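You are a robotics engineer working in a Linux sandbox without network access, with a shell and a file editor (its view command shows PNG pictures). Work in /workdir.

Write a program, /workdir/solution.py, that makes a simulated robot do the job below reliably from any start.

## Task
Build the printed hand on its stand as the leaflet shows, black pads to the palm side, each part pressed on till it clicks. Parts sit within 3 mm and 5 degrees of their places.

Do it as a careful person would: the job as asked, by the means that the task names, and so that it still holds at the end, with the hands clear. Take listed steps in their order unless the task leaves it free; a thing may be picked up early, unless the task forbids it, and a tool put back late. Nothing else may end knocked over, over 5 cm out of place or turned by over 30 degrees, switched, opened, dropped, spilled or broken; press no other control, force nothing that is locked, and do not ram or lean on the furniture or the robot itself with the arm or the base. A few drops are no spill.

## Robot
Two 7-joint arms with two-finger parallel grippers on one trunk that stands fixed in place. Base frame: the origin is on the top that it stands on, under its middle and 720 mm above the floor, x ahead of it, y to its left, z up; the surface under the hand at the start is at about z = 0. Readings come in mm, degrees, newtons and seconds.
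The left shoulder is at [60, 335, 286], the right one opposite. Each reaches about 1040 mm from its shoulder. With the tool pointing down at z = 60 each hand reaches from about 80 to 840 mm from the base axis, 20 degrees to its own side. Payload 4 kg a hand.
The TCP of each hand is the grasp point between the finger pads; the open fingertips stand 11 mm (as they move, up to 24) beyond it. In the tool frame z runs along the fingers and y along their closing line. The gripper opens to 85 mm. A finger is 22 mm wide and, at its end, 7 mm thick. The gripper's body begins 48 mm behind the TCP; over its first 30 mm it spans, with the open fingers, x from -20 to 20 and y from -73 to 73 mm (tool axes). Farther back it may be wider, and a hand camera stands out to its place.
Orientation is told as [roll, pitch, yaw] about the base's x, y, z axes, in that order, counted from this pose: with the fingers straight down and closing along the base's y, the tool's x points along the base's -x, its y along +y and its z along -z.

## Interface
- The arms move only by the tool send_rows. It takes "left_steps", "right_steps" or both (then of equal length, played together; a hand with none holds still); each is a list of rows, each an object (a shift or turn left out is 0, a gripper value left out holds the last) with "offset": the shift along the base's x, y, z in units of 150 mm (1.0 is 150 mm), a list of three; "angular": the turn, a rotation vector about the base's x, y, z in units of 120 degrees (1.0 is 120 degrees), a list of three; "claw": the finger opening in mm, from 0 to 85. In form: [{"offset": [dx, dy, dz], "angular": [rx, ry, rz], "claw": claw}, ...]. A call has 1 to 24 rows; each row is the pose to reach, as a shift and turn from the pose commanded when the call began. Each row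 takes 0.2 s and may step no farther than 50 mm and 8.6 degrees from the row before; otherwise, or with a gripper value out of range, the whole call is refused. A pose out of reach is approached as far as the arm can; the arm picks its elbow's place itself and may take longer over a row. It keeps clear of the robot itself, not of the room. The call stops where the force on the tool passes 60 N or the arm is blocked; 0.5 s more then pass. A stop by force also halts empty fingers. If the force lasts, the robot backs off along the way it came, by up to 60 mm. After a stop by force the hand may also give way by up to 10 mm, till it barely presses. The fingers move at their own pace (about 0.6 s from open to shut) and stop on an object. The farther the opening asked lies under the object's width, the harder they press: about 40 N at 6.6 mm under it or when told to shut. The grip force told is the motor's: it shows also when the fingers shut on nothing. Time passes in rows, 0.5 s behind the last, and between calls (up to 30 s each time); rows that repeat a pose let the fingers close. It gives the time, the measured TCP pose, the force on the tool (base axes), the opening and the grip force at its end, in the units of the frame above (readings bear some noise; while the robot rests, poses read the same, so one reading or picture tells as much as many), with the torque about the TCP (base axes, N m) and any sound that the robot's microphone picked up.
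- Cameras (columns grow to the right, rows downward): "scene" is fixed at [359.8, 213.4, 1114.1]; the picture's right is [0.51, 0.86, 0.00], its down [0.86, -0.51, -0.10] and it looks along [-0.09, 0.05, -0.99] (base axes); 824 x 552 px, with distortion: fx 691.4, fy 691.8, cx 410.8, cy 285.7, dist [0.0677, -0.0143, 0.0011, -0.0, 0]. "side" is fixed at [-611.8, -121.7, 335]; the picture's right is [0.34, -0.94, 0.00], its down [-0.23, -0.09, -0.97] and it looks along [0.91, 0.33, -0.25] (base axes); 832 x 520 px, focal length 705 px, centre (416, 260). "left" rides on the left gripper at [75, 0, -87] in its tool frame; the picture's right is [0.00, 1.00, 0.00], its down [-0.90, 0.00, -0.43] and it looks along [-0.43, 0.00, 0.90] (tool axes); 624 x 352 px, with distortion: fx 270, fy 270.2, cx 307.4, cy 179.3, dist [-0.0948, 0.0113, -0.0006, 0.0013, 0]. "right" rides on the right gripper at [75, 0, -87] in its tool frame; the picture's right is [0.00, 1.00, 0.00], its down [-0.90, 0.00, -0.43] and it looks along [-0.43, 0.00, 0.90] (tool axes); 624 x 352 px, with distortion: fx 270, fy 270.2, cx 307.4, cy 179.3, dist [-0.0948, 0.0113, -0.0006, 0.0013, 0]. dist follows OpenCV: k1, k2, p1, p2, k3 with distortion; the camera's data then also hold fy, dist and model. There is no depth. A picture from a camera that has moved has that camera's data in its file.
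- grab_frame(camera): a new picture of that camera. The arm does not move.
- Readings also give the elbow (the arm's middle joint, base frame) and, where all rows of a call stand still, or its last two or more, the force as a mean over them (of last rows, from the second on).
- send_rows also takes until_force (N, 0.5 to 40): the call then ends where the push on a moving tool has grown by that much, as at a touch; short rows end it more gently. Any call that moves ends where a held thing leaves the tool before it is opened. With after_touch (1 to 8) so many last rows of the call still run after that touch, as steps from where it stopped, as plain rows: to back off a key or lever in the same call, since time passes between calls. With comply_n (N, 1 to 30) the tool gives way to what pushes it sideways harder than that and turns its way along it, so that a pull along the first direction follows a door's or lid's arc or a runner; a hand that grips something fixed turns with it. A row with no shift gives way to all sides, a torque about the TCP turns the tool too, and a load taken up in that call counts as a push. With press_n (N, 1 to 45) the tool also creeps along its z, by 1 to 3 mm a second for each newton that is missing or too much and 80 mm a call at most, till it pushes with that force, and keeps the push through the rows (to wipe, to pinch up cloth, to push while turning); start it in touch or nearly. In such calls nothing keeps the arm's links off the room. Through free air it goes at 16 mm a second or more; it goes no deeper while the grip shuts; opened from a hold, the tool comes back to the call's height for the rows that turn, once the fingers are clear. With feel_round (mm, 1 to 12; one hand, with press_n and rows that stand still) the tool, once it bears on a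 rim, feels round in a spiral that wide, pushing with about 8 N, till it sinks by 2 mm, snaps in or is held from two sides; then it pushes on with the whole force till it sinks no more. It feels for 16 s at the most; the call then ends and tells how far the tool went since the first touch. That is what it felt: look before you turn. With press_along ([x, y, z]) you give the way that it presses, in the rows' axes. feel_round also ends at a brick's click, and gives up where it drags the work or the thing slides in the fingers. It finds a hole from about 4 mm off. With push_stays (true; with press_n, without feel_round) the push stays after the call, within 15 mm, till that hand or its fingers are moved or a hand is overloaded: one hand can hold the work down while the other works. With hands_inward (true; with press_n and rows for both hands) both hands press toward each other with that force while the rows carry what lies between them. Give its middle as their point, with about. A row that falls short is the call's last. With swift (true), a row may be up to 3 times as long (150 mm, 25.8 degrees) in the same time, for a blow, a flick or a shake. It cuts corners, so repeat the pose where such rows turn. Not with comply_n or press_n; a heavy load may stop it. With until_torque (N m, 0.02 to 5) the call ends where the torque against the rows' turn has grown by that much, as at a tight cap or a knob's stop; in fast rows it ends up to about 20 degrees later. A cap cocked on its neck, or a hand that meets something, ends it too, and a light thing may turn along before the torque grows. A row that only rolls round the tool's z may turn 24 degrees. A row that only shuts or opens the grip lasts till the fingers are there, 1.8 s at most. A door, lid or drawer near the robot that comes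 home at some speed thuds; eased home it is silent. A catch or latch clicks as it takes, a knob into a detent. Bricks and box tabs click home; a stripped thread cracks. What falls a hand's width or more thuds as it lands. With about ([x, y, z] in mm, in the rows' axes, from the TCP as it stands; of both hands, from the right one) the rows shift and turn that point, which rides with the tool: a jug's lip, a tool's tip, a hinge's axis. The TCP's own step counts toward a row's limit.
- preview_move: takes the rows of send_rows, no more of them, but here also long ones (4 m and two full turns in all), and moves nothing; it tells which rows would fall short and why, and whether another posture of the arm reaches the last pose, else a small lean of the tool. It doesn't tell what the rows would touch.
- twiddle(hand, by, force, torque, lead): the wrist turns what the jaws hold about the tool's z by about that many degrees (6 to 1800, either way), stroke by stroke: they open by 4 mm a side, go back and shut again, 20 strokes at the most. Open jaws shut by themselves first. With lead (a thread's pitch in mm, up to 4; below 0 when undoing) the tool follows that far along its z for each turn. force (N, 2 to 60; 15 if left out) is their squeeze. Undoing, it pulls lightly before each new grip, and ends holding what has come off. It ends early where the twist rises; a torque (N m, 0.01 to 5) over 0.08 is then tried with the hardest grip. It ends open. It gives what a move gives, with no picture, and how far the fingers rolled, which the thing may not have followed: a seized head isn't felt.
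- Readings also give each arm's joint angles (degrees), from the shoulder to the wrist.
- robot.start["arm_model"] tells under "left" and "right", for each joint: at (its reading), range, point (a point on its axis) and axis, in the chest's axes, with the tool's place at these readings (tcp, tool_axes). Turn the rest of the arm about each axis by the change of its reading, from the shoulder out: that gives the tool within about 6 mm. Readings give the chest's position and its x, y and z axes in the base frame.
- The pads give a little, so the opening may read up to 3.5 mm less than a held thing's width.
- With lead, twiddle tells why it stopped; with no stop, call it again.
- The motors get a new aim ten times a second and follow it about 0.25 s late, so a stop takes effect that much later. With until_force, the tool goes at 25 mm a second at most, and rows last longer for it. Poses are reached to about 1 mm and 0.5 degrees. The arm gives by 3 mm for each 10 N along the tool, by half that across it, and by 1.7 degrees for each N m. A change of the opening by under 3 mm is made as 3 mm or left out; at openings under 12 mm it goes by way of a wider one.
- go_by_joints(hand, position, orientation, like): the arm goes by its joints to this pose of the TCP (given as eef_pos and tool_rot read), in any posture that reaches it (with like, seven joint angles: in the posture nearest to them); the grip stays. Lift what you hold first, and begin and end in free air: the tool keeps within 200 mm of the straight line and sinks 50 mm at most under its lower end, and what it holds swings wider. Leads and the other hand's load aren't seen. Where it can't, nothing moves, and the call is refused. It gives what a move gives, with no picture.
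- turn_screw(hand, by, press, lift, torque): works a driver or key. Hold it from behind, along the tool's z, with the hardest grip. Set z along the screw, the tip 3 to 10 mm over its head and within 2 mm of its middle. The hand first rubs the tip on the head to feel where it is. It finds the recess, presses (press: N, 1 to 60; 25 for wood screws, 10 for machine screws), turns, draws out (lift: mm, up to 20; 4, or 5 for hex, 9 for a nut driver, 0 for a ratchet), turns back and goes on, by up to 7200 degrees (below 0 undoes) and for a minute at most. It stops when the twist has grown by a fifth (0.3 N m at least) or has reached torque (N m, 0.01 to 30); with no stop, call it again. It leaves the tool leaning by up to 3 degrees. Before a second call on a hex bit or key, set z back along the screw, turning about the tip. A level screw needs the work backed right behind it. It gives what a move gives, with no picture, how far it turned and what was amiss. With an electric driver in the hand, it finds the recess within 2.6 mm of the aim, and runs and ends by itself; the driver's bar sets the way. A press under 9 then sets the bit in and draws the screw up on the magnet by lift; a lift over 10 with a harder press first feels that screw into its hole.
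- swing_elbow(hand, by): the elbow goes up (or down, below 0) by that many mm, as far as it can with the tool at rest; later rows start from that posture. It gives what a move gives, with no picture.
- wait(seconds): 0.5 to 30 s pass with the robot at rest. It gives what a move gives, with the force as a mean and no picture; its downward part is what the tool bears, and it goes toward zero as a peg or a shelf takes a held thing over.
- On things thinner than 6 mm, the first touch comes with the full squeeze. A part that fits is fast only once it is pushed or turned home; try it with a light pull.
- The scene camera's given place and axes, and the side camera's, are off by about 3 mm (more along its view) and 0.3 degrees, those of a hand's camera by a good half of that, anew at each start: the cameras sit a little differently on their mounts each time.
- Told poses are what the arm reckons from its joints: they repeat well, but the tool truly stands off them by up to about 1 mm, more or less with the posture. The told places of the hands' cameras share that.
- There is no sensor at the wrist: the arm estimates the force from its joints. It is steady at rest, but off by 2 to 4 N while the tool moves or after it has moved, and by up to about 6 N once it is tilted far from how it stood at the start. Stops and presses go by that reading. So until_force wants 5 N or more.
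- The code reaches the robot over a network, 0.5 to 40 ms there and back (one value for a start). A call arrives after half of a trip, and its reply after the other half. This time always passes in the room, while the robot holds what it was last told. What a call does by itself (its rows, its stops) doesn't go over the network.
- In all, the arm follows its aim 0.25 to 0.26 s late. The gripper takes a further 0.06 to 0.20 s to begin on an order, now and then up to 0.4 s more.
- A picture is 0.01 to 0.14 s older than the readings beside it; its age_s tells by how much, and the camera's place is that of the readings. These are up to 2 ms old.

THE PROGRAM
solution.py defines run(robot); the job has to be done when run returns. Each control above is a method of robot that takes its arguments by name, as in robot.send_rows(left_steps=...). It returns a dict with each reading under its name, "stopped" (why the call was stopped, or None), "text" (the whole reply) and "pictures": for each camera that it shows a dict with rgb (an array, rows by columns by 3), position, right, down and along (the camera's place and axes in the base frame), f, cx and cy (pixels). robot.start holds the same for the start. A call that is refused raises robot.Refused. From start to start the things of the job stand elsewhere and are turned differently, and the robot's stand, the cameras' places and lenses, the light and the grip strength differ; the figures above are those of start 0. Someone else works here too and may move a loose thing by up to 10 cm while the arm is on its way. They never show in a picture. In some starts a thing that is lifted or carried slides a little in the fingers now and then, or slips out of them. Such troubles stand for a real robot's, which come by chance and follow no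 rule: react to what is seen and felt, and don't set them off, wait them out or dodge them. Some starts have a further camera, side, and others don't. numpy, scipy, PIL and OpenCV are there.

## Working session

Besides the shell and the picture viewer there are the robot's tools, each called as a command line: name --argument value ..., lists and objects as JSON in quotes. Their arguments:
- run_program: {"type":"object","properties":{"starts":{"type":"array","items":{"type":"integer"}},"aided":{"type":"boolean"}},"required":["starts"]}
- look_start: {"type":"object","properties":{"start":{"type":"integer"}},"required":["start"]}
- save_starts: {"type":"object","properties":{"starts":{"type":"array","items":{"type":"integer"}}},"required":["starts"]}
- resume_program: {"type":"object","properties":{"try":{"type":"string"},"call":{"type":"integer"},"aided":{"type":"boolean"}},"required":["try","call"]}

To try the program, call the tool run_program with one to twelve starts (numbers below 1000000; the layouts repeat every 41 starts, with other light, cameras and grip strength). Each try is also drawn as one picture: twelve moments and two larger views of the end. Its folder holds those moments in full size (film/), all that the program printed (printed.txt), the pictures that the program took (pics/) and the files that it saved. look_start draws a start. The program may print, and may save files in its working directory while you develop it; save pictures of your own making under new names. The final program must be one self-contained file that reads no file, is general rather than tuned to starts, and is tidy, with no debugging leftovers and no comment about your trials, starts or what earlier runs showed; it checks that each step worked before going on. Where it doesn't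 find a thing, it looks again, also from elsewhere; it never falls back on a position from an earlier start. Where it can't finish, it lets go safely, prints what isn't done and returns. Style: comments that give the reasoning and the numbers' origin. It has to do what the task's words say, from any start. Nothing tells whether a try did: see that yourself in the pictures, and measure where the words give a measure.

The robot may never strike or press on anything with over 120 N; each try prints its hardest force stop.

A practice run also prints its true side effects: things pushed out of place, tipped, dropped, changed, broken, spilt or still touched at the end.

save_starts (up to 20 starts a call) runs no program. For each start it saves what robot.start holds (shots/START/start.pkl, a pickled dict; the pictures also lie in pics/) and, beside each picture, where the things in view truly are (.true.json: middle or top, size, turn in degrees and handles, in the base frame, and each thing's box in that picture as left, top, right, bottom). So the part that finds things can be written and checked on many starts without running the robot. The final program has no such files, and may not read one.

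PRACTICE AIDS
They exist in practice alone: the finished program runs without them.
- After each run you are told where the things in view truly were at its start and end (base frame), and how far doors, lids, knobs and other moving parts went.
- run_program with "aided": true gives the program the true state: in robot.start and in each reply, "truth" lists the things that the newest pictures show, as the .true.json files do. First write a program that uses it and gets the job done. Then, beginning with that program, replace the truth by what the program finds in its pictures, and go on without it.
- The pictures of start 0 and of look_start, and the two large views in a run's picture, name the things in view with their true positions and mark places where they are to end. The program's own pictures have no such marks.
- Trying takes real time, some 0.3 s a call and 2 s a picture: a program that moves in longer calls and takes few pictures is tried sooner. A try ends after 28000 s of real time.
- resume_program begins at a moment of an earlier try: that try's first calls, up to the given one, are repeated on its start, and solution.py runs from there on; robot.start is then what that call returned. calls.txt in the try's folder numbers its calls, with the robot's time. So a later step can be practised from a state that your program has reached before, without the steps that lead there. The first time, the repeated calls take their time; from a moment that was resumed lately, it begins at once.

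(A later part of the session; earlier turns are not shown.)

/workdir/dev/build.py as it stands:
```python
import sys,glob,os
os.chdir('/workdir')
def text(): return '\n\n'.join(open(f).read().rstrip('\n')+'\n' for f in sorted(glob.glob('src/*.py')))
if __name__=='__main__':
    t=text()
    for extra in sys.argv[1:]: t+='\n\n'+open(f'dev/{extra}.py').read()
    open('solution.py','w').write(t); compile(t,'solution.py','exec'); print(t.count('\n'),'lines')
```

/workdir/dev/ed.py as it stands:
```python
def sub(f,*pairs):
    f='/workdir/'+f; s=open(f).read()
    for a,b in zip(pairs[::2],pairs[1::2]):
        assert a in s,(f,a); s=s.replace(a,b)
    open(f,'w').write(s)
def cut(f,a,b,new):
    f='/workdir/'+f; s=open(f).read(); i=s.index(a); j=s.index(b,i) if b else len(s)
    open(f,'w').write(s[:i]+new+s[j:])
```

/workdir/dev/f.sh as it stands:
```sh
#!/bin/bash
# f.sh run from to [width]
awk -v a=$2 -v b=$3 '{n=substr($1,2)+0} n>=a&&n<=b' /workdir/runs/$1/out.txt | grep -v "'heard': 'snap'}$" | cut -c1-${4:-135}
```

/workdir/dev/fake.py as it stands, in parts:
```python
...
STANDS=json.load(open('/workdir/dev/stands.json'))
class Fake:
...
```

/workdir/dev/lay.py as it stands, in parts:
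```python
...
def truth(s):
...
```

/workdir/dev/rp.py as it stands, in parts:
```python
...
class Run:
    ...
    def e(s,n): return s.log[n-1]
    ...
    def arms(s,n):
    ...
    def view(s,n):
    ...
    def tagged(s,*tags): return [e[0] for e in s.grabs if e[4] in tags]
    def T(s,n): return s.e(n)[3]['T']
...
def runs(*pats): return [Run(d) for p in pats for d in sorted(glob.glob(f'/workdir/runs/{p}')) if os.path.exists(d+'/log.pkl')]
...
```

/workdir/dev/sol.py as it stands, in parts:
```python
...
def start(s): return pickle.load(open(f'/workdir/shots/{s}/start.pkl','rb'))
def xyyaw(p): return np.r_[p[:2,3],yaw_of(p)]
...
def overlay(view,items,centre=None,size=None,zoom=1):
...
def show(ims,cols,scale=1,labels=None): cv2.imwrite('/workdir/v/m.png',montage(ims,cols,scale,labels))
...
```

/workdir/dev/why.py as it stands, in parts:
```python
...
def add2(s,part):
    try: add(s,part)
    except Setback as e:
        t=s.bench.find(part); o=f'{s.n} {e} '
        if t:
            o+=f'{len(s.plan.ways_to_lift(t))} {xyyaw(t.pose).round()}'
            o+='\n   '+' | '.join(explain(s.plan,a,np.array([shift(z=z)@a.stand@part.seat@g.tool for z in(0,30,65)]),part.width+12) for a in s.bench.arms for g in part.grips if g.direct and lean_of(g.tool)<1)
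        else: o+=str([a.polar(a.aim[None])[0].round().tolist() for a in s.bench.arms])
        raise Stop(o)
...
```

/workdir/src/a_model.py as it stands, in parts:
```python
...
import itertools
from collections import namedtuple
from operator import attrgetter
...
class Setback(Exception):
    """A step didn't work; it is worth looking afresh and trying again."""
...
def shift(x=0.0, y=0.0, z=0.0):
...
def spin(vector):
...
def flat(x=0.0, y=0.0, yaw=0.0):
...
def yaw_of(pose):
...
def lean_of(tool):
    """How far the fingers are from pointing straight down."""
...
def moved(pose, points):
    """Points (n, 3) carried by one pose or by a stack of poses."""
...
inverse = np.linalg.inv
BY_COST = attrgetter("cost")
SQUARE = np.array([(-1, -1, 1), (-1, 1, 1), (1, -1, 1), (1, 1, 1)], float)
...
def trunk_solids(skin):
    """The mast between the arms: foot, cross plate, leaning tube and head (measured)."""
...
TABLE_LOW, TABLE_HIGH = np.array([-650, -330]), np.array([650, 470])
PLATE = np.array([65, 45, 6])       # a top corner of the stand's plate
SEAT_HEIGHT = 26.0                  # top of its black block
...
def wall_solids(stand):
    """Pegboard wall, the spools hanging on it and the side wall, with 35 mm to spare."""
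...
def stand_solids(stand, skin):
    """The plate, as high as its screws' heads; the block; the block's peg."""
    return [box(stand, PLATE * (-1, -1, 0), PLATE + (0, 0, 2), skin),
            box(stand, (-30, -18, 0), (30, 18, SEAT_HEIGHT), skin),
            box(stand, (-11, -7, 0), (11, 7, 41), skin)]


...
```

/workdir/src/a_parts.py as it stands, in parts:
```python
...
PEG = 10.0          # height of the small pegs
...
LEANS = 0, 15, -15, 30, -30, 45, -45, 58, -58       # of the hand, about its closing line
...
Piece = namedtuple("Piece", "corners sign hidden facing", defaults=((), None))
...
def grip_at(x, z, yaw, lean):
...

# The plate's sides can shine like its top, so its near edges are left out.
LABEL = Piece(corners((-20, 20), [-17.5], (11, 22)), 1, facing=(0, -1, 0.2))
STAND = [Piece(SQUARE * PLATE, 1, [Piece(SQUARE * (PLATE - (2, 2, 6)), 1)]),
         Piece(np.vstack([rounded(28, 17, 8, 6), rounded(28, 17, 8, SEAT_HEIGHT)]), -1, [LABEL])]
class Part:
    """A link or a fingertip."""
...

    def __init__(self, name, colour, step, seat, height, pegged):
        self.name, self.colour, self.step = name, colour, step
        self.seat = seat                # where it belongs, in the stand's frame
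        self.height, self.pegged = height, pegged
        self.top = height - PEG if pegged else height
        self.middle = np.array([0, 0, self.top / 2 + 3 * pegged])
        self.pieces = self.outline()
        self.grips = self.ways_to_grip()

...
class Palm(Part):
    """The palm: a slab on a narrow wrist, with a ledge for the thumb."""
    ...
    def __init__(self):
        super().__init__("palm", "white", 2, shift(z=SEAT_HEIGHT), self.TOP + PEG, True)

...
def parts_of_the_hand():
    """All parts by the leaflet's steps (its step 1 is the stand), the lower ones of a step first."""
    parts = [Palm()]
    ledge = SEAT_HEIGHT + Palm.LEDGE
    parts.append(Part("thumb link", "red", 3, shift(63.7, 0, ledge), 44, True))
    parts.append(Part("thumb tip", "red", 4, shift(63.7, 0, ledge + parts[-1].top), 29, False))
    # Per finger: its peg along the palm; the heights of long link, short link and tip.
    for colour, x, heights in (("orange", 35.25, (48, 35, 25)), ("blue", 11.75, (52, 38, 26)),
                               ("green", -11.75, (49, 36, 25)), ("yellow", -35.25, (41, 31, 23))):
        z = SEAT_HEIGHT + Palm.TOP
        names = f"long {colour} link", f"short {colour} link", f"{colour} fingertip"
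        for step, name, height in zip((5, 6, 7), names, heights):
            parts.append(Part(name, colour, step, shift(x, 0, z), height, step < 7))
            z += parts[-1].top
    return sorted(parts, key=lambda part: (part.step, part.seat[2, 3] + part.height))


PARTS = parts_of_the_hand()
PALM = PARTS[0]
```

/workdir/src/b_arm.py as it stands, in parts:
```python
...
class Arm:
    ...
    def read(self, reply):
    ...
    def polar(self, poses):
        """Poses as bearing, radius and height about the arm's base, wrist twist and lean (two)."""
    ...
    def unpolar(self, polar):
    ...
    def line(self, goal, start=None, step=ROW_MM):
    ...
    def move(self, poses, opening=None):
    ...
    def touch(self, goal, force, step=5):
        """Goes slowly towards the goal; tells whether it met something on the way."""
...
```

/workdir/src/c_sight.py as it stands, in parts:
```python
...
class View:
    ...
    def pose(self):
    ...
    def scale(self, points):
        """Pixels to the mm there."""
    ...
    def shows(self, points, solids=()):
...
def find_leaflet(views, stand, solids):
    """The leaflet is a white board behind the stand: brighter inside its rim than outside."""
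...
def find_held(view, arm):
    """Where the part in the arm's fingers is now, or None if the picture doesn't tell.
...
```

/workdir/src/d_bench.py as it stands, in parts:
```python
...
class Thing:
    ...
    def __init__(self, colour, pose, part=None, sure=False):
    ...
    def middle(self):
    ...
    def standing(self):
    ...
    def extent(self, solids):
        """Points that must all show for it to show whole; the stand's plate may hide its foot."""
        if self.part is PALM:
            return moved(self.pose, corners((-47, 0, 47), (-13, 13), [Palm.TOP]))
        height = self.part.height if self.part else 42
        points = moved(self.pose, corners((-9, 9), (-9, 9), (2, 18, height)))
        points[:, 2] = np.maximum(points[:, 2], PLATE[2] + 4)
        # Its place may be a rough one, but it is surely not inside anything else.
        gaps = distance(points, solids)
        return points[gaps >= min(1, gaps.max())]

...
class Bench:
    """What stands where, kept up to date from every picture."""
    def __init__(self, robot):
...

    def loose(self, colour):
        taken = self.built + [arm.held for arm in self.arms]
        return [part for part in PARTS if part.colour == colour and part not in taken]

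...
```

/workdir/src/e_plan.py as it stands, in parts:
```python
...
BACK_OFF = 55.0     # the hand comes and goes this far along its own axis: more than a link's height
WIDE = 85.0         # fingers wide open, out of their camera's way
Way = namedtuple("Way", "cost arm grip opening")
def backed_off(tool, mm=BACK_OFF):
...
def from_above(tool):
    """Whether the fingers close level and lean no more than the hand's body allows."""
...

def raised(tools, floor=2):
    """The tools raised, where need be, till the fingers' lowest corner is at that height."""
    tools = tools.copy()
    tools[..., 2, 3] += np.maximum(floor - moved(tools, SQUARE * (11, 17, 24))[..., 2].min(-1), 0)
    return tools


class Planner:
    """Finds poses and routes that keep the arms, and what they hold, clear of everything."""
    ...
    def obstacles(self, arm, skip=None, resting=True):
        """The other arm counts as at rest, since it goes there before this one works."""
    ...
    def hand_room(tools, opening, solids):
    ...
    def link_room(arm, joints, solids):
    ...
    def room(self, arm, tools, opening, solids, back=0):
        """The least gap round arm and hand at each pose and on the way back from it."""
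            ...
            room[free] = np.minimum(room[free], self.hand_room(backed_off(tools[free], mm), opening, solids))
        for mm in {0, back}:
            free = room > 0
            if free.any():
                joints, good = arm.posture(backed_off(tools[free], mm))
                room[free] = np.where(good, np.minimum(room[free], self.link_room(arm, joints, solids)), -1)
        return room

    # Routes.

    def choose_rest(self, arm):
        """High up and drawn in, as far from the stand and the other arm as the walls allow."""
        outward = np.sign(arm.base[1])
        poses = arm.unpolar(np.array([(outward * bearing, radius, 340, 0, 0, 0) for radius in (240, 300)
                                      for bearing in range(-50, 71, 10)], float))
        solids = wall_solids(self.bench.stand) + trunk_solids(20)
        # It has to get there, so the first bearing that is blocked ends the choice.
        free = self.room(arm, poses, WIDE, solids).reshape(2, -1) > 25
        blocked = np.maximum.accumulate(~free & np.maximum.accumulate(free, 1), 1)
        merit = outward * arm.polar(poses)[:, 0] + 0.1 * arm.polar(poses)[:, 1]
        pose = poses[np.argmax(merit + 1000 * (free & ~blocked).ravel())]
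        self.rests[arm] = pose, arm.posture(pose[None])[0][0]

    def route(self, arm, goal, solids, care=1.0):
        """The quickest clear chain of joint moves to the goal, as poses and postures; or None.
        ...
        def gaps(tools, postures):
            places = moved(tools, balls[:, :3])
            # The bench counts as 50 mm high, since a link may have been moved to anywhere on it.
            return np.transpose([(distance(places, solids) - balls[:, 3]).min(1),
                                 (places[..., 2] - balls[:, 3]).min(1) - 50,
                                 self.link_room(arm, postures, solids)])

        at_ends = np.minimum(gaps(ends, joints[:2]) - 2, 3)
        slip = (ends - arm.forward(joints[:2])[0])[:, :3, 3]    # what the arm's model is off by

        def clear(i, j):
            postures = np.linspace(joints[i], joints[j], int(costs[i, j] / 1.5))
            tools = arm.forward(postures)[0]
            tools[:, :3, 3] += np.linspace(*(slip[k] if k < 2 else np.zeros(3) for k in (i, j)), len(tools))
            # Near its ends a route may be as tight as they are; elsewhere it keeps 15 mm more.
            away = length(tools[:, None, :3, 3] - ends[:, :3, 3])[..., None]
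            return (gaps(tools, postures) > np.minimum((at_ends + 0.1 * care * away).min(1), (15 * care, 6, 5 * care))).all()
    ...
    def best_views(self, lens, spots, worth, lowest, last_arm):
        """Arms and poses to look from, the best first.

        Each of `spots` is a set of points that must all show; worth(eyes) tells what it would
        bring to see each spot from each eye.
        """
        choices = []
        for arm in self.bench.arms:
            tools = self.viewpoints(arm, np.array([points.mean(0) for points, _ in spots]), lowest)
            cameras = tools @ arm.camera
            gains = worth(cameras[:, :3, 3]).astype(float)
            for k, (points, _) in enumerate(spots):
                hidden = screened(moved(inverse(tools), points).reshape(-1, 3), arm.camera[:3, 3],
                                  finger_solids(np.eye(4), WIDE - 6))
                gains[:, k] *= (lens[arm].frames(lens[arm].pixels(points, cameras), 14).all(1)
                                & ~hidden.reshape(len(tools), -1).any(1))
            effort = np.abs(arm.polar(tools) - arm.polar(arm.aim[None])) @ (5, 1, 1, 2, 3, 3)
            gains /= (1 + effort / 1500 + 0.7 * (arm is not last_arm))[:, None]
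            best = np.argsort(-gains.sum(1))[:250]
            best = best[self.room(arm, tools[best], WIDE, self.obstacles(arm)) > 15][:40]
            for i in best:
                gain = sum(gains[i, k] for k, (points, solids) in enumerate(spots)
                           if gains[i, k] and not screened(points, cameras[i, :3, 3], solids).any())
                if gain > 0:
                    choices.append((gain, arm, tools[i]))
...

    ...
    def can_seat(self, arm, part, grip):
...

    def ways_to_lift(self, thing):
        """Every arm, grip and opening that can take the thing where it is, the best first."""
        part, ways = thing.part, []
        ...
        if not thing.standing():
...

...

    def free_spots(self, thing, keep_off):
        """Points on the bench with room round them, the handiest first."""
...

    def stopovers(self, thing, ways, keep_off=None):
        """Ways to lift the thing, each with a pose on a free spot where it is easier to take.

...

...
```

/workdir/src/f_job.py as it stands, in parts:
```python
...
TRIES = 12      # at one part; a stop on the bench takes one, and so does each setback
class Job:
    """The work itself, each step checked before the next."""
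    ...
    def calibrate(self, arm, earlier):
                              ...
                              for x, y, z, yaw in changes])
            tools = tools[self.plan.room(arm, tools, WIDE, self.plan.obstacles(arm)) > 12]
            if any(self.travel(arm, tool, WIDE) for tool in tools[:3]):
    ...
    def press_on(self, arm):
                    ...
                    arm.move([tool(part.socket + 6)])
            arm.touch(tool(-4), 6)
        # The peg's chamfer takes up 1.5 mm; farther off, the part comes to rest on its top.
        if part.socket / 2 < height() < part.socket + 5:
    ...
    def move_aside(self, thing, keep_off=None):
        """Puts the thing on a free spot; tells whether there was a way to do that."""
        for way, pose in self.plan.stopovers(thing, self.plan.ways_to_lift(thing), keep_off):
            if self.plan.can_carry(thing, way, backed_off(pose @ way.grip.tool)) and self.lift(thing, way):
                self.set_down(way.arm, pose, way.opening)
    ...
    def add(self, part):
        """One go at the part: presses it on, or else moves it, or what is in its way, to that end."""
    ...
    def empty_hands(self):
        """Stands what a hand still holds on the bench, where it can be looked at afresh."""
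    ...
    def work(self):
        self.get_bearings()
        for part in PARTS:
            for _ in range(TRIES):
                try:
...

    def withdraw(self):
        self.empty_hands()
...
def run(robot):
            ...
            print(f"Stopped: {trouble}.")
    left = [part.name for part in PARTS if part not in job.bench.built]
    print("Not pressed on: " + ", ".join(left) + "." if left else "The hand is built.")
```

```bash
cd /workdir && export OMP_NUM_THREADS=1 OPENBLAS_NUM_THREADS=1; dev/f.sh 016_start26 583 630 200 | grep -v "{'stops so far': '1, the hardest at 80 N'}" | sed "s/'stops so far': '1, the hardest at 80 N'//" | cut -c1-150; echo; dev/f.sh 016_start10 162 200 120;  dev/f.sh 016_start10 536 552 120; dev/f.sh 016_start11 668 686 120
```

```text
[585 1327] DROPPED yellow fingertip [248.8 153.6 250.5]
[585 1327] SETBACK dropped
[587 1328] survey yellow fingertip  sure 4+11
[590 1331] recheck err[-2.3  0.2 -5.6] yaw1 tilt0/26 0.27
[592 1334] recheck err[-4.   0.3 -5.6] yaw-2 tilt0/26 0.48
[595 1338] lift True yellow fingertip left lean0/0 wid19 open36.0 cost16 w18.3
[597 1339] measure_hold err[-3.3 -0.3 -5.5] yaw1 tilt0/24 0.84 change [0.1 0.6 0. ] w18.3
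[600 1343] touch True at [0.1 0.2 7.3] F[2.1, -0.1, -0.8]
[601 1351]   reply send_rows {'stopped': 'stopped in row 5 (left hand): it sank and bears again, or is held from two sides', 'the left tool went since
[601 1351] press FEEL at [ 1.1 -0.5  1. ] F[1.8, 0.6, -0.3]
[602 1354] press None at [ 1.1 -0.   0.8] F[-2.3, 5.5, 28.1]
[603 1357] press None at [1.1 0.1 0.6] F[-3.7, 7.3, 35.8]
[605 1360] SETBACK the yellow fingertip didn't click
[606 1360] survey yellow fingertip  sure 4+11
[609 1364] recheck err[-1.5  0.  -4.6] yaw0 tilt0/25 0.28
[611 1367] recheck err[-3.  -0.2 -4.6] yaw0 tilt0/25 0.20
[614 1370]   reply send_rows {'heard': 'pop', }
[614 1370] lift True yellow fingertip left lean0/0 wid19 open36.0 cost16 w18.8
[616 1371] measure_hold err[ -3.5  -0.1 -21. ] yaw1 tilt0/25 0.42 change [  0.2 -16.4   0.2] w18.8
[620 1379] press None at [-0.6  1.5 -6.8] F[0.3, 5.0, 29.6]
[621 1382] press None at [-0.7  2.  -7. ] F[-0.7, 4.0, 34.7]
[623 1385]   reply send_rows {'heard': 'thud', }
[623 1385] SETBACK the yellow fingertip didn't click
[624 1385] survey yellow fingertip y?275,218 sure 4+11
[627 1388] SETBACK the yellow fingertip isn't where it was

[163 342] DROPPED thumb link [217.6 137.7 167.3]
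[163 342] SETBACK dropped
[165 342] survey thumb link y5?342,221 o?213,78 r?274,52 sure 13+1
[168 346] recheck err[-91.5 -56.1  78.9] yaw-52 tilt0/91 0.93
[170 348] recheck err[-91.5 -56.1  78.9] yaw-52 tilt0/91 0.79
[173 352] SETBACK the fingers didn't close squarely on the thumb link
[177 356] inspect True right y5?342,221 o?213,78 r3?287,64 sure 12+1
[180 364] inspect True right y5?342,221 o?213,78 r3?286,64 sure 12+1
[182 367] inspect True right  sure 14+1
[182 367] survey thumb link  sure 14+1
[188 389] recheck err[ 0.6  0.5 -0.3] yaw-0 tilt90/91 0.21
[190 392] recheck err[-0.3  0.5 -0.1] yaw-1 tilt90/91 0.17
[192 394] lift True thumb link left lean90/0 wid42 open60.0 cost133 w18.0
[195 397] measure_hold err[-7.8  0.3 10.9] yaw45 tilt90/91 0.86 change [ 0.  0. -0.] w18.0
[200 404] set_down r3?374,-72 sure 13+1
[537 1055] DROPPED short orange link [216.8 165.1 241.3]
[537 1055] SETBACK dropped
[539 1056] survey short orange link  sure 7+8
[542 1060] recheck err[ 0.9 -0.2 -1.6] yaw0 tilt0/0 0.34
[544 1063] recheck err[ 1.4 -0.1 -1.6] yaw-1 tilt0/0 0.33
[546 1065] lift True short orange link left lean0/0 wid19 open36.0 cost16 w18.4
[548 1066] measure_hold err[ 1.3 -0.1 -1.4] yaw-0 tilt0/0 0.28 change [ 0.4  0.7 -0.1] w18.4
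[551 1071] touch True at [1.4 0.4 0.6] F[-0.7, -3.2, 1.3]
[552 1074] press None at [ 1.9  0.4 -3. ] F[-4.4, -1.2, 26.2]
[668 1320] DROPPED green fingertip [267.6 212.  229.8]
[668 1320] SETBACK dropped
[670 1321] survey green fingertip  sure 2+13
[673 1334] recheck err[-0.4  1.2 -1.7] yaw-0 tilt0/0 0.18
[675 1337] recheck err[ 1.1  0.9 -1.7] yaw1 tilt0/0 0.27
[678 1340] lift True green fingertip right lean0/0 wid19 open36.0 cost25 w18.8
[680 1341] measure_hold err[ 1.3  0.1 -1.5] yaw1 tilt0/0 0.28 change [-0.   0.1 -0. ] w18.8
[683 1346] touch True at [-0.3 -0.1  9.1] F[2.5, -2.8, 1.9]
[684 1351] press FEEL at [ 2.6 -1.1 -0.8] F[2.3, -3.7, 1.6]
[686 1353] press_on green fingertip err[-1.   1.4 -0.7] yaw1 tilt0/0
```

```bash
cd /workdir && export OMP_NUM_THREADS=1 OPENBLAS_NUM_THREADS=1; cat > dev/t1.py <<'E'
from rp import *
R=Run('016_start13'); V=[R.view(n) for n in R.file]
st=next(p for p in map(find_stand,V[-6:]) if p is not None); lf=find_leaflet(V,st,trunk_solids(0)).pose
print(xyyaw(st),xyyaw(lf)); b=Bench(R); b.stand,b.leaflet=st,lf; b.arms=list(R.arms(len(R.log)).values()); pl=Planner(b)
for a in b.arms: a.read(R.log[-1][3]); a.aim=a.pose; pl.choose_rest(a); print(a.side,a.polar(a.aim[None]),a.polar(pl.rests[a][0][None]),a.joints,pl.rests[a][1])
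a=b.arms[0]; S=pl.obstacles(a,resting=False); g=pl.rests[a][0]
print(R.start['left_eef_pos'],pl.hand_room(np.array([a.aim,g]),85,S),pl.link_room(a,np.array([a.joints,pl.rests[a][1]]),S)); r=pl.route(a,g,S); print(r and [p[:3,3] for p,q in r])
print([(e[0],e[1],str(e[3])[:200]) for e in R.log if isinstance(e[3],str)])
r=Run('016_start10'); pn='blue fingertip'; c=[]
for n in r.file:
    if not 771<=n<=850: continue
    v=r.view(n); t=r.T(n)[pn]; m=np.array([t['centre']])
    if v.shows(m)[0] and v.arm: c.append((v.scale(m[0]),n,overlay(v,[],m[0],150,2)))
c.sort(key=lambda x:-x[0]); print(t); show([x[2] for x in c[:4]],4)
E
cd dev; python t1.py; cat ../runs/016_start13/out.txt | cut -c1-400
```

```text
[ 295.48 -272.    -44.74] [481.29 -43.04 -35.8 ]
left [[ -42.45  540.18  360.3  -137.55   -0.07   -0.07]] [[ 70. 300. 340.   0.   0.   0.]] [ 41.4  32.7  -2.1  51.9   1.1  95.3 137. ] [-70.71  -1.24  -0.46 101.71  -0.01  79.52   0.26]
right [[-70.03 299.41 339.6    0.03  -0.1   -0.  ]] [[-70. 300. 340.  -0.   0.   0.]] [-59.3  -1.6  10.6 102.1   0.4  79.5  -0.3] [-70.74  -1.23  -0.45 101.71  -0.01  79.51   0.29]
[458.4, -34.8, 360.3] [  38.95 -188.62] [   7.66 -154.97]
None
[]
{'name': 'blue fingertip', 'centre': [185.0, 184.0, 21.0], 'size': [19.0, 19.0, 26.0], 'yaw': -54.0, 'tilt': 0, 'foot_top_z': [8.0, 34.0]}
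```

View /workdir/v/m.png

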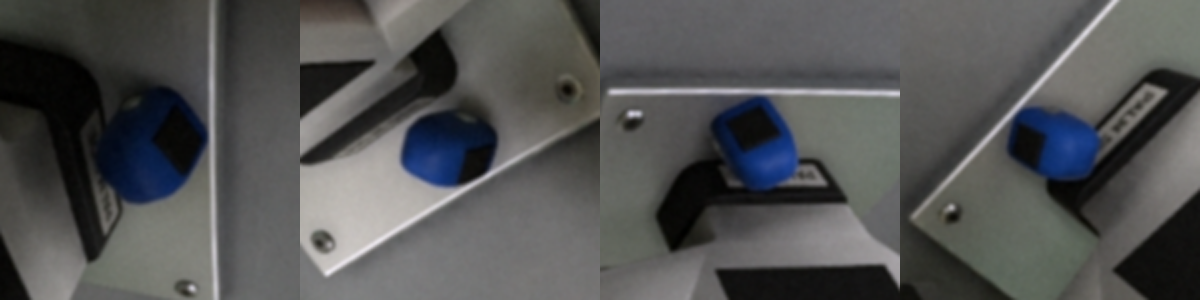

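```bash
cd /workdir && export OMP_NUM_THREADS=1 OPENBLAS_NUM_THREADS=1; cat > dev/t1.py <<'E'
from fake import *
np.set_printoptions(precision=0)
for n in range(41):
    r=Fake(n); b=Bench(r); x,y,a=STANDS[str(n)]; b.stand=flat(x,y,round(a/45)*45); T=truth(n); b.leaflet=flat(*T['leaflet']['centre'][:2],T['leaflet']['yaw']); pl=Planner(b)
    for arm in b.arms:
        o=np.sign(arm.base[1]); poses=arm.unpolar(np.array([(o*be,ra,340,0,0,0) for ra in(240,300) for be in range(-70,71,10)],float)); S=wall_solids(b.stand)+trunk_solids(20)
        rm=pl.room(arm,poses,85,S).reshape(2,-1)
        if rm[:,2:].max()<60: print(n,arm.side,rm[:,:7].ravel(),moved(inverse(b.stand),[arm.base])[0,:2])
E
cd dev; python t1.py
```

```text
13 left [  -4.    7.   19.   26.  -17.  -45.  -66.   21.   22.   23.   21.  -33.  -55. -101.] [-591.  259.]
24 left [ -1.  10.  22.  29. -14. -45. -64.  23.  25.  26.  24. -30. -53. -98.] [-591.  256.]
31 left [ -3.   8.  20.  28. -16. -45. -65.  22.  23.  25.  22. -31. -54. -99.] [-485.  257.]
33 left [  2.  13.  25.  32. -12. -45. -61.  26.  28.  29.  27. -27. -50. -95.] [-588.  253.]
```

```bash
cd /workdir && export OMP_NUM_THREADS=1 OPENBLAS_NUM_THREADS=1; python - <<'E'
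import sys; sys.path.insert(0,'dev')
from ed import *
sub('src/e_plan.py','''        # It has to get there, so the first bearing that is blocked ends the choice.
        free = self.room(arm, poses, WIDE, solids).reshape(2, -1) > 25
''','''        rooms = self.room(arm, poses, WIDE, solids).reshape(2, -1)
        free = rooms > min(25, rooms.max() - 8)
        # It has to get there, so the first bearing that is blocked ends the choice.
''',
'''    # Routes.
''','''    def room_to_look(self, arm, tools):
        """The same for fingers that may come shut and open only there."""
        solids = self.obstacles(arm)
        return np.min([self.room(arm, tools, WIDE, solids), self.hand_room(tools, 45, solids),
                       self.hand_room(tools, 5, solids)], 0)

    # Routes.
''',"self.room(arm, tools[best], WIDE, self.obstacles(arm)) > 15","self.room_to_look(arm, tools[best]) > 15",
'''        slip = (ends''','''        if at_ends[1, [0, 2]].min() < -4:
            return None
        slip = (ends''')
sub('src/f_job.py',"self.plan.room(arm, tools, WIDE, self.plan.obstacles(arm)) > 12","self.plan.room_to_look(arm, tools) > 12")
sub('src/a_model.py',"[65, 45, 6])","[65, 45, 8])","PLATE + (0, 0, 2), skin","PLATE, skin","The plate, as high as its screws' heads; the block; the block's peg.","The plate, the block and its peg.")
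sub('src/a_parts.py',"Piece(SQUARE * PLATE, 1, [Piece(SQUARE * (PLATE - (2, 2, 6)), 1)])","Piece(SQUARE * (PLATE - (0, 0, 2)), 1, [Piece(SQUARE * (PLATE - (2, 2, 8)), 1)])",
"# The plate's sides can shine like its top, so its near edges are left out.","# The plate's rounded rim shows 2 mm under its top. Its sides can shine like that top, so its\n# near edges are left out.")
sub('src/d_bench.py',"PLATE[2] + 4","PLATE[2] + 2")
cut('src/e_plan.py','    def ways_to_lift(','    def free_spots(','''    def ways_to_lift(self, thing, grips):
        """Every arm and opening that can take the thing by one of the grips, the best first."""
        ways, plain = [], thing.pose @ np.array([grip.tool for grip in grips])
        # On the stand's plate or beside it the fingers must stop higher, by its block also short.
        depths = [raised(plain), raised(plain, PLATE[2] + 2), raised(backed_off(plain, 7), PLATE[2] + 2)]
        for arm, gap, depth in itertools.product(self.bench.arms, (17, 10), range(3)):
            tools, solids = depths[depth], self.obstacles(arm, thing)
            openings = gap + 1 + 3 * np.round([(grip.width - 1) / 3 for grip in grips])
            for opening in set(openings):
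                some = np.flatnonzero(openings == opening)
                rooms = self.room(arm, tools[some], opening, solids, BACK_OFF)
                for k, room in zip(some[rooms > 0], rooms[rooms > 0]):
                    grip = grips[k]._replace(tool=inverse(thing.pose) @ tools[k])
                    cost = lean_of(tools[k]) + 25 * max(0, grip.width - thing.part.width - 1) ** 0.5
                    cost += 6 * max(0, 8 - room) + 15 * (gap < 12) + 65 * depth
                    ways.append(Way(cost, arm, grip._replace(direct=grip.direct and not depth), opening))
        return sorted(ways, key=BY_COST)

    def direct_ways(self, thing, last_arm):
        """The ways to lift it that also serve to press it on, with their travel counted in."""
        direct, part = [], thing.part
        # Only on the bench is it sure to stand straight; on a peg it can hang askew.
        if not thing.standing() or thing.pose[2, 3] > 3:
            return direct
        for way in self.ways_to_lift(thing, [grip for grip in part.grips if grip.direct]):
            arm, tool = way.arm, way.grip.tool
            if self.can_seat(arm, part, way.grip):
                stops = np.array([arm.aim, thing.pose @ tool, arm.stand @ part.seat @ tool])
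                twists = arm.polar(stops)[:, 3]
                effort = (np.abs(np.diff(twists)).sum() / 20 + 12 * (arm is not last_arm)
                          + np.maximum(np.abs(twists[1:]) - 140, 0).sum())
                direct.append(way._replace(cost=way.cost + effort))
        return sorted(direct, key=BY_COST)

''')
sub('src/e_plan.py','def raised(','''def grips_for(thing):
    part = thing.part
    grips = [grip for grip in part.grips if from_above(thing.pose @ grip.tool)]
    if thing.standing():
        return grips
    # To be fetched out of a corner, a fallen part may be taken any way round, or by its ends.
    level = shift(*thing.middle()) @ flat(yaw=yaw_of(thing.pose @ spin([0, 90, 0])))
    return grips + [part.grip(inverse(thing.pose) @ level @ grip_at(0, 0, yaw, lean))
                    for yaw in range(0, 360, 15) for lean in LEANS]


def raised(''')
sub('src/f_job.py',"self.plan.ways_to_lift(thing), keep_off","ways, keep_off",'''a way to do that."""
''','''a way to do that."""
        ways = self.plan.ways_to_lift(thing, grips_for(thing))
''',
'''            arm.touch(tool(-4), 6)
''','''            if not arm.touch(tool(-8), 6) and part.under:
                self.bench.built.remove(part.under)
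                arm.move(arm.line(tool(part.hover), step=10))
                raise Setback(f"the {part.under.name} has come off again")
''')
cut('src/f_job.py','''        for part in PARTS:
            for _ in range(TRIES):''','    def withdraw','''        tries = Counter()
        while missing := self.bench.missing():
            tries[missing[0]] += 1
            if tries[missing[0]] > TRIES:
                raise Setback(f"the {missing[0].name} isn't on after {TRIES} tries")
            try:
                self.empty_hands()
                self.add(missing[0])
            except Setback as setback:
                print(f"Setback: {setback}.")

''')
sub('src/f_job.py',"for part in PARTS if part not in job.bench.built]","for part in job.bench.missing()]")
sub('src/d_bench.py',"    def loose(self","    def missing(self):\n        return [part for part in PARTS if part not in self.built]\n\n    def loose(self")
sub('src/a_model.py',"import namedtuple","import Counter, namedtuple")
sub('src/a_parts.py','''    def __init__(self, name, colour, step, seat, height, pegged):
        self.name, self.colour, self.step = name, colour, step
        self.seat = seat                # where it belongs, in the stand's frame
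''','''    def __init__(self, name, colour, step, height, pegged, under, peg):
        self.name, self.colour, self.step = name, colour, step
        self.under = under              # the part whose peg it goes onto
        self.seat = shift(*peg) @ (under.seat if under else np.eye(4))      # in the stand's frame
''','2, shift(z=SEAT_HEIGHT), self.TOP + PEG, True)','2, self.TOP + PEG, True, None, (0, 0, SEAT_HEIGHT))')
cut('src/a_parts.py','    parts = [Palm()]','    return sorted(parts','''    palm = Palm()
    thumb = Part("thumb link", "red", 3, 44, True, palm, (63.7, 0, Palm.LEDGE))
    parts = [palm, thumb, Part("thumb tip", "red", 4, 29, False, thumb, (0, 0, thumb.top))]
    # Per finger: its peg along the palm; the heights of long link, short link and tip.
    for colour, x, heights in (("orange", 35.25, (48, 35, 25)), ("blue", 11.75, (52, 38, 26)),
                               ("green", -11.75, (49, 36, 25)), ("yellow", -35.25, (41, 31, 23))):
        under, peg = palm, (x, 0, Palm.TOP)
        names = f"long {colour} link", f"short {colour} link", f"{colour} fingertip"
        for step, name, height in zip((5, 6, 7), names, heights):
            parts.append(Part(name, colour, step, height, step < 7, under, peg))
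            under, peg = parts[-1], (0, 0, parts[-1].top)
''')
sub('dev/why.py',"s.plan.ways_to_lift(t)","s.plan.ways_to_lift(t,grips_for(t))")
E
(python dev/why.py $(seq 0 40) > v/why.txt 2>&1 &) ; for s in 7 33 11; do grep "lift True" runs/016_start$s/out.txt | grep -v "lean0/0\|lean15/15" | cut -c1-90; done | head -40; grep -h measure_hold runs/016_start{7,33,11,10}/out.txt | awk '{for(i=1;i<=NF;i++) if($i=="change") print $(i-1)}' | sort -n | awk '{a[NR]=$1} END{print NR,a[int(NR*.5)],a[int(NR*.75)],a[int(NR*.9)],a[NR]}'
```

```text
[115 277] lift True thumb link left lean45/45 wid19 open36.0 cost61 w18.4
[191 411] lift True long orange link right lean30/30 wid19 open36.0 cost46 w18.9
[261 522] lift True short yellow link right lean30/30 wid19 open36.0 cost46 w18.9
[379 720] lift True short green link right lean45/45 wid19 open36.0 cost61 w18.4
[436 837] lift True short blue link right lean45/45 wid22 open39.0 cost99 w22.1
[571 1077] lift True green fingertip left lean90/0 wid19 open36.0 cost16 w18.9
[599 1136] lift True green fingertip left lean45/45 wid19 open36.0 cost61 w18.9
[146 463] lift True thumb link right lean30/30 wid21 open39.0 cost106 w18.9
[266 742] lift True thumb tip right lean52/45 wid34 open51.0 cost257 w19.2
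[289 783] lift True thumb tip right lean45/45 wid19 open36.0 cost68 w18.9
[417 1012] lift True long blue link right lean60/30 wid19 open36.0 cost71 w18.5
[610 1368] lift True short blue link right lean45/45 wid19 open36.0 cost161 w18.5
[665 1471] lift True orange fingertip left lean30/30 wid19 open36.0 cost46 w18.9
[771 1659] lift True blue fingertip left lean30/30 wid22 open39.0 cost94 w21.8
[165 379] lift True long orange link left lean90/0 wid38 open54.0 cost160 w18.8
[184 418] lift True long orange link left lean90/0 wid19 open36.0 cost16 w18.5
[205 452] lift True long orange link left lean45/45 wid19 open36.0 cost61 w18.0
[260 558] lift True long green link left lean45/45 wid19 open29.0 cost84 w18.5
[413 836] lift True short orange link left lean45/45 wid19 open36.0 cost61 w18.8
[582 1172] lift True orange fingertip left lean79/15 wid31 open48.0 cost219 w27.5
[603 1203] lift True orange fingertip left lean45/45 wid19 open36.0 cost61 w18.5
108 0.31 0.82 0.89 0.98
```

```bash
cd /workdir && export OMP_NUM_THREADS=1 OPENBLAS_NUM_THREADS=1; cat > dev/held.py <<'E'
from rp import *
import sol
_f=sol.fit; L=[]
def f2(*a,**k):
    r=_f(*a,**k); L.append(r.missed); return r
sol.fit=f2; rows=[]; ims=[]; labs=[]
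for r in runs(*sys.argv[1:]):
    for n in r.tagged('measure_hold'):
        if n>=len(r.log) or r.e(n+1)[4]!='press_on': continue
        v=r.view(n); a=v.arm; L.clear(); p=find_held(v,a); t=r.T(n)[TN[a.held.name]]
        q=a.pose@a.hold if p is None else p
        e=(moved(q,[(14.3*(a.held is PALM),0,a.held.height/2)])[0]-t['centre'])@q[:3,:3]
        rows.append([min(L),p is None,*e,t['tilt']])
        if p is None or abs(e[2])>2.5 or abs(e[0])>2.2 or t['tilt']>2:
            print(r.name,n,a.held.name,np.round(L,2),e,t['tilt']); ims.append(overlay(v,[(a.held.pieces,q,(255,255,255))],moved(q,[a.held.middle])[0],110,2)); labs.append(f'{r.name}:{n}')
A=np.array(rows,float); print(len(A),'none',A[:,1].sum(),'missed',np.percentile(A[:,0],[50,90,97]),'sd',A[:,2:5].std(0))
if ims: show(ims[:12],6,1,labs[:12])
E
cd dev; python held.py '015*' '016*'
```

```text
015_0 142 long yellow link [0.29] [ 2.52 -0.13 -1.26] 1
015_0 294 short green link [0.61 0.57 0.92 0.94] [-0.79 -0.42  0.11] 0
015_1 194 long orange link [0.49 0.72 0.69 0.74] [ 1.32 -0.1   3.09] 1
015_14 257 short yellow link [0.5  0.44 0.73 0.72] [ 2.29 -0.26 -1.6 ] 1
015_17 210 long blue link [0.38 0.35] [ 1.46  0.44 -2.59] 0
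015_28 464 blue fingertip [0.74 0.66 0.81 0.87] [ 0.19  0.15 -0.2 ] 0
015_33 323 short green link [0.62 0.62 0.86 0.94] [-0.8   0.64  0.2 ] 1
015_5 93 thumb link [0.6  0.75 0.79 0.89] [-0.5  -0.06 -0.1 ] 1
015_5 523 blue fingertip [0.39 0.34] [ 2.49 -0.36 -1.45] 0
015_9 341 orange fingertip [0.6  0.81 0.78 0.76] [0.03 0.07 0.  ] 0
016_10 428 long blue link [0.39 0.37 0.81 0.79] [ 1.52 -0.05 -3.14] 0
016_11 127 long yellow link [0.28] [ 1.22  0.38 -3.69] 0
016_11 354 short yellow link [0.32] [-2.95  0.28 -1.37] 1
016_11 435 short orange link [0.67 0.74 0.86 0.94] [-0.07 -0.38 -0.5 ] 1
016_26 307 short yellow link [0.25] [-1.37  0.81 -2.99] 0
016_26 597 yellow fingertip [0.58 0.58 0.85 0.84] [-3.33 -0.3  -5.45] 24
016_26 616 yellow fingertip [0.6  0.6  0.77 0.42] [ -3.53  -0.08 -20.98] 25
016_26 744 yellow fingertip [0.29] [ 1.15  1.23 86.69] 0
016_33 710 orange fingertip [0.63 0.63 0.77 0.85] [-1.13 -0.31 -0.3 ] 0
016_33 797 blue fingertip [0.67 0.67 0.8  0.83] [ 0.32 -0.02 -0.1 ] 0
239 none 8.0 missed [0.33 0.51 0.58] sd [1.03 0.53 5.87]
```

```bash
cd /workdir && export OMP_NUM_THREADS=1 OPENBLAS_NUM_THREADS=1; python - <<'E'
import sys; sys.path.insert(0,'dev')
from ed import *
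sub('src/f_job.py','''            if not arm.touch(tool(-8), 6) and part.under:
                self.bench.built.remove(part.under)
                arm.move(arm.line(tool(part.hover), step=10))
                raise Setback(f"the {part.under.name} has come off again")
''','''            arm.touch(tool(-12), 6)
        if height() < -9 and part.under:
            self.bench.built.remove(part.under)
            arm.move(arm.line(tool(part.hover), step=10))
            raise Setback(f"the {part.under.name} has come off again")
''')
E
cat >> dev/drop.py <<'E'
_add=Job.add
def _add2(j,part):
    if _PALM and part is not PALM: raise RuntimeError('enough')
    _add(j,part)
Job.add=_add2
E
cat > dev/mk.sh <<'E'
#!/bin/bash
cd /workdir; python dev/build.py hook; [ -n "$1" ] && (echo "_PALM=$1"; cat dev/drop.py) >> solution.py; sed -i 's/print(f"Setback: {setback}.")/pass/; s/"Not pressed on: " + ", ".join(left) + "."/"Not on: "+left[0]/' solution.py
E
chmod +x dev/mk.sh; dev/mk.sh True; sleep 420; cut -c1-110 v/why.txt | awk '$3!=15 || /!/'; wc -l v/why.txt
```

```text
1865 lines
0 the palm has come off again [[-43.0, 258.0, 169.0, 88.0, 0.0, 0.0], [30.0, 240.0, 340.0, -0.0, 0.0, 0.0]]
1 the palm has come off again [[70.0, 300.0, 340.0, 0.0, 0.0, 0.0], [69.0, 514.0, 169.0, -24.0, 0.0, 0.0]]
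2 the palm has come off again [[70.0, 300.0, 340.0, 0.0, 0.0, 0.0], [29.0, 243.0, 169.0, -119.0, 0.0, 0.0]]
3 the palm has come off again [[-72.0, 679.0, 169.0, -18.0, 0.0, 0.0], [-70.0, 300.0, 340.0, -0.0, 0.0, 0.0]]
4 the palm has come off again [[-72.0, 678.0, 169.0, 162.0, 0.0, 0.0], [-70.0, 300.0, 340.0, -0.0, 0.0, 0.0]]
5 the palm has come off again [[70.0, 300.0, 340.0, 0.0, 0.0, 0.0], [31.0, 242.0, 169.0, 59.0, 0.0, 0.0]]
6 the palm has come off again [[70.0, 300.0, 340.0, 0.0, 0.0, 0.0], [57.0, 388.0, 169.0, 33.0, 0.0, 0.0]]
7 the palm has come off again [[70.0, 300.0, 340.0, 0.0, 0.0, 0.0], [29.0, 240.0, 169.0, 61.0, 0.0, 0.0]]
8 the palm has come off again [[70.0, 300.0, 340.0, 0.0, 0.0, 0.0], [72.0, 543.0, 169.0, 18.0, 0.0, 0.0]]
9 the palm has come off again [[-42.0, 255.0, 169.0, -93.0, 0.0, 0.0], [30.0, 240.0, 340.0, -0.0, 0.0, 0.0]]
10 the palm has come off again [[70.0, 300.0, 340.0, 0.0, 0.0, 0.0], [71.0, 497.0, 169.0, 19.0, 0.0, 0.0]]
11 the palm has come off again [[-43.0, 283.0, 169.0, 133.0, 0.0, 0.0], [-70.0, 300.0, 340.0, -0.0, 0.0, 0.0]]
12 the palm has come off again [[-59.0, 404.0, 169.0, 149.0, 0.0, 0.0], [-70.0, 300.0, 340.0, -0.0, 0.0, 0.0]]
13 the palm has come off again [[-40.0, 300.0, 340.0, 0.0, 0.0, 0.0], [3.0, 280.0, 169.0, -48.0, 0.0, 0.0]]
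14 the palm has come off again [[-43.0, 260.0, 169.0, -92.0, 0.0, 0.0], [30.0, 240.0, 340.0, -0.0, 0.0, 0.0]]
15 the palm has come off again [[70.0, 300.0, 340.0, 0.0, 0.0, 0.0], [28.0, 245.0, 169.0, 62.0, 0.0, 0.0]]
16 the palm has come off again [[-58.0, 392.0, 169.0, -32.0, 0.0, 0.0], [-70.0, 300.0, 340.0, -0.0, 0.0, 0.0]]
17 the palm has come off again [[-44.0, 255.0, 169.0, -91.0, 0.0, 0.0], [30.0, 240.0, 340.0, -0.0, 0.0, 0.0]]
18 the palm has come off again [[-34.0, 256.0, 169.0, -56.0, 0.0, 0.0], [-70.0, 240.0, 340.0, -0.0, 0.0, 0.0]]
19 the palm has come off again [[-61.0, 333.0, 169.0, -29.0, 0.0, 0.0], [-70.0, 300.0, 340.0, -0.0, 0.0, 0.0]]
20 the palm has come off again [[70.0, 300.0, 340.0, 0.0, 0.0, 0.0], [28.0, 244.0, 169.0, -118.0, 0.0, 0.0]]
21 the palm has come off again [[70.0, 300.0, 340.0, 0.0, 0.0, 0.0], [56.0, 378.0, 169.0, 34.0, 0.0, 0.0]]
22 the palm has come off again [[70.0, 300.0, 340.0, 0.0, 0.0, 0.0], [46.0, 231.0, 169.0, 44.0, 0.0, 0.0]]
23 the palm has come off again [[-43.0, 263.0, 169.0, -92.0, 0.0, 0.0], [30.0, 240.0, 340.0, -0.0, 0.0, 0.0]]
24 the palm has come off again [[-40.0, 300.0, 340.0, -0.0, 0.0, 0.0], [3.0, 282.0, 169.0, -48.0, 0.0, 0.0]]
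25 the palm has come off again [[-42.0, 268.0, 169.0, 87.0, 0.0, 0.0], [30.0, 300.0, 340.0, -0.0, 0.0, 0.0]]
26 the palm has come off again [[-63.0, 280.0, 169.0, -72.0, 0.0, 0.0], [30.0, 300.0, 340.0, -0.0, 0.0, 0.0]]
27 the palm has come off again [[70.0, 300.0, 340.0, 0.0, 0.0, 0.0], [64.0, 461.0, 169.0, 26.0, 0.0, 0.0]]
28 the palm has come off again [[-61.0, 333.0, 169.0, -29.0, 0.0, 0.0], [-70.0, 300.0, 340.0, -0.0, 0.0, 0.0]]
29 the palm has come off again [[70.0, 300.0, 340.0, 0.0, 0.0, 0.0], [66.0, 398.0, 169.0, 24.0, 0.0, 0.0]]
30 the palm has come off again [[-72.0, 524.0, 169.0, -18.0, 0.0, 0.0], [-70.0, 300.0, 340.0, -0.0, 0.0, 0.0]]
31 the palm has come off again [[-70.0, 606.0, 169.0, -155.0, 0.0, 0.0], [-70.0, 300.0, 340.0, -0.0, 0.0, 0.0]
32 the palm has come off again [[-46.0, 324.0, 169.0, 136.0, 0.0, 0.0], [-70.0, 300.0, 340.0, -0.0, 0.0, 0.0]]
33 the palm has come off again [[-40.0, 300.0, 340.0, 0.0, 0.0, 0.0], [4.0, 283.0, 169.0, -49.0, 0.0, 0.0]]
34 the palm has come off again [[-48.0, 245.0, 169.0, -42.0, 0.0, 0.0], [-70.0, 300.0, 340.0, -0.0, 0.0, 0.0]]
35 the palm has come off again [[70.0, 300.0, 340.0, 0.0, 0.0, 0.0], [67.0, 400.0, 169.0, 23.0, 0.0, 0.0]]
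36 the palm has come off again [[-43.0, 253.0, 169.0, -92.0, 0.0, 0.0], [30.0, 240.0, 340.0, -0.0, 0.0, 0.0]]
37 the palm has come off again [[70.0, 300.0, 340.0, 0.0, 0.0, 0.0], [68.0, 518.0, 169.0, -23.0, 0.0, 0.0]]
38 the palm has come off again [[-30.0, 240.0, 340.0, -0.0, 0.0, 0.0], [17.0, 290.0, 169.0, 118.0, 0.0, 0.0]]
39 the palm has come off again [[-70.0, 581.0, 169.0, -20.0, 0.0, 0.0], [-70.0, 300.0, 340.0, -0.0, 0.0, 0.0]]
40 the palm has come off again [[-59.0, 399.0, 169.0, -31.0, 0.0, 0.0], [-70.0, 300.0, 340.0, -0.0, 0.0, 0.0]]
41 v/why.txt
```

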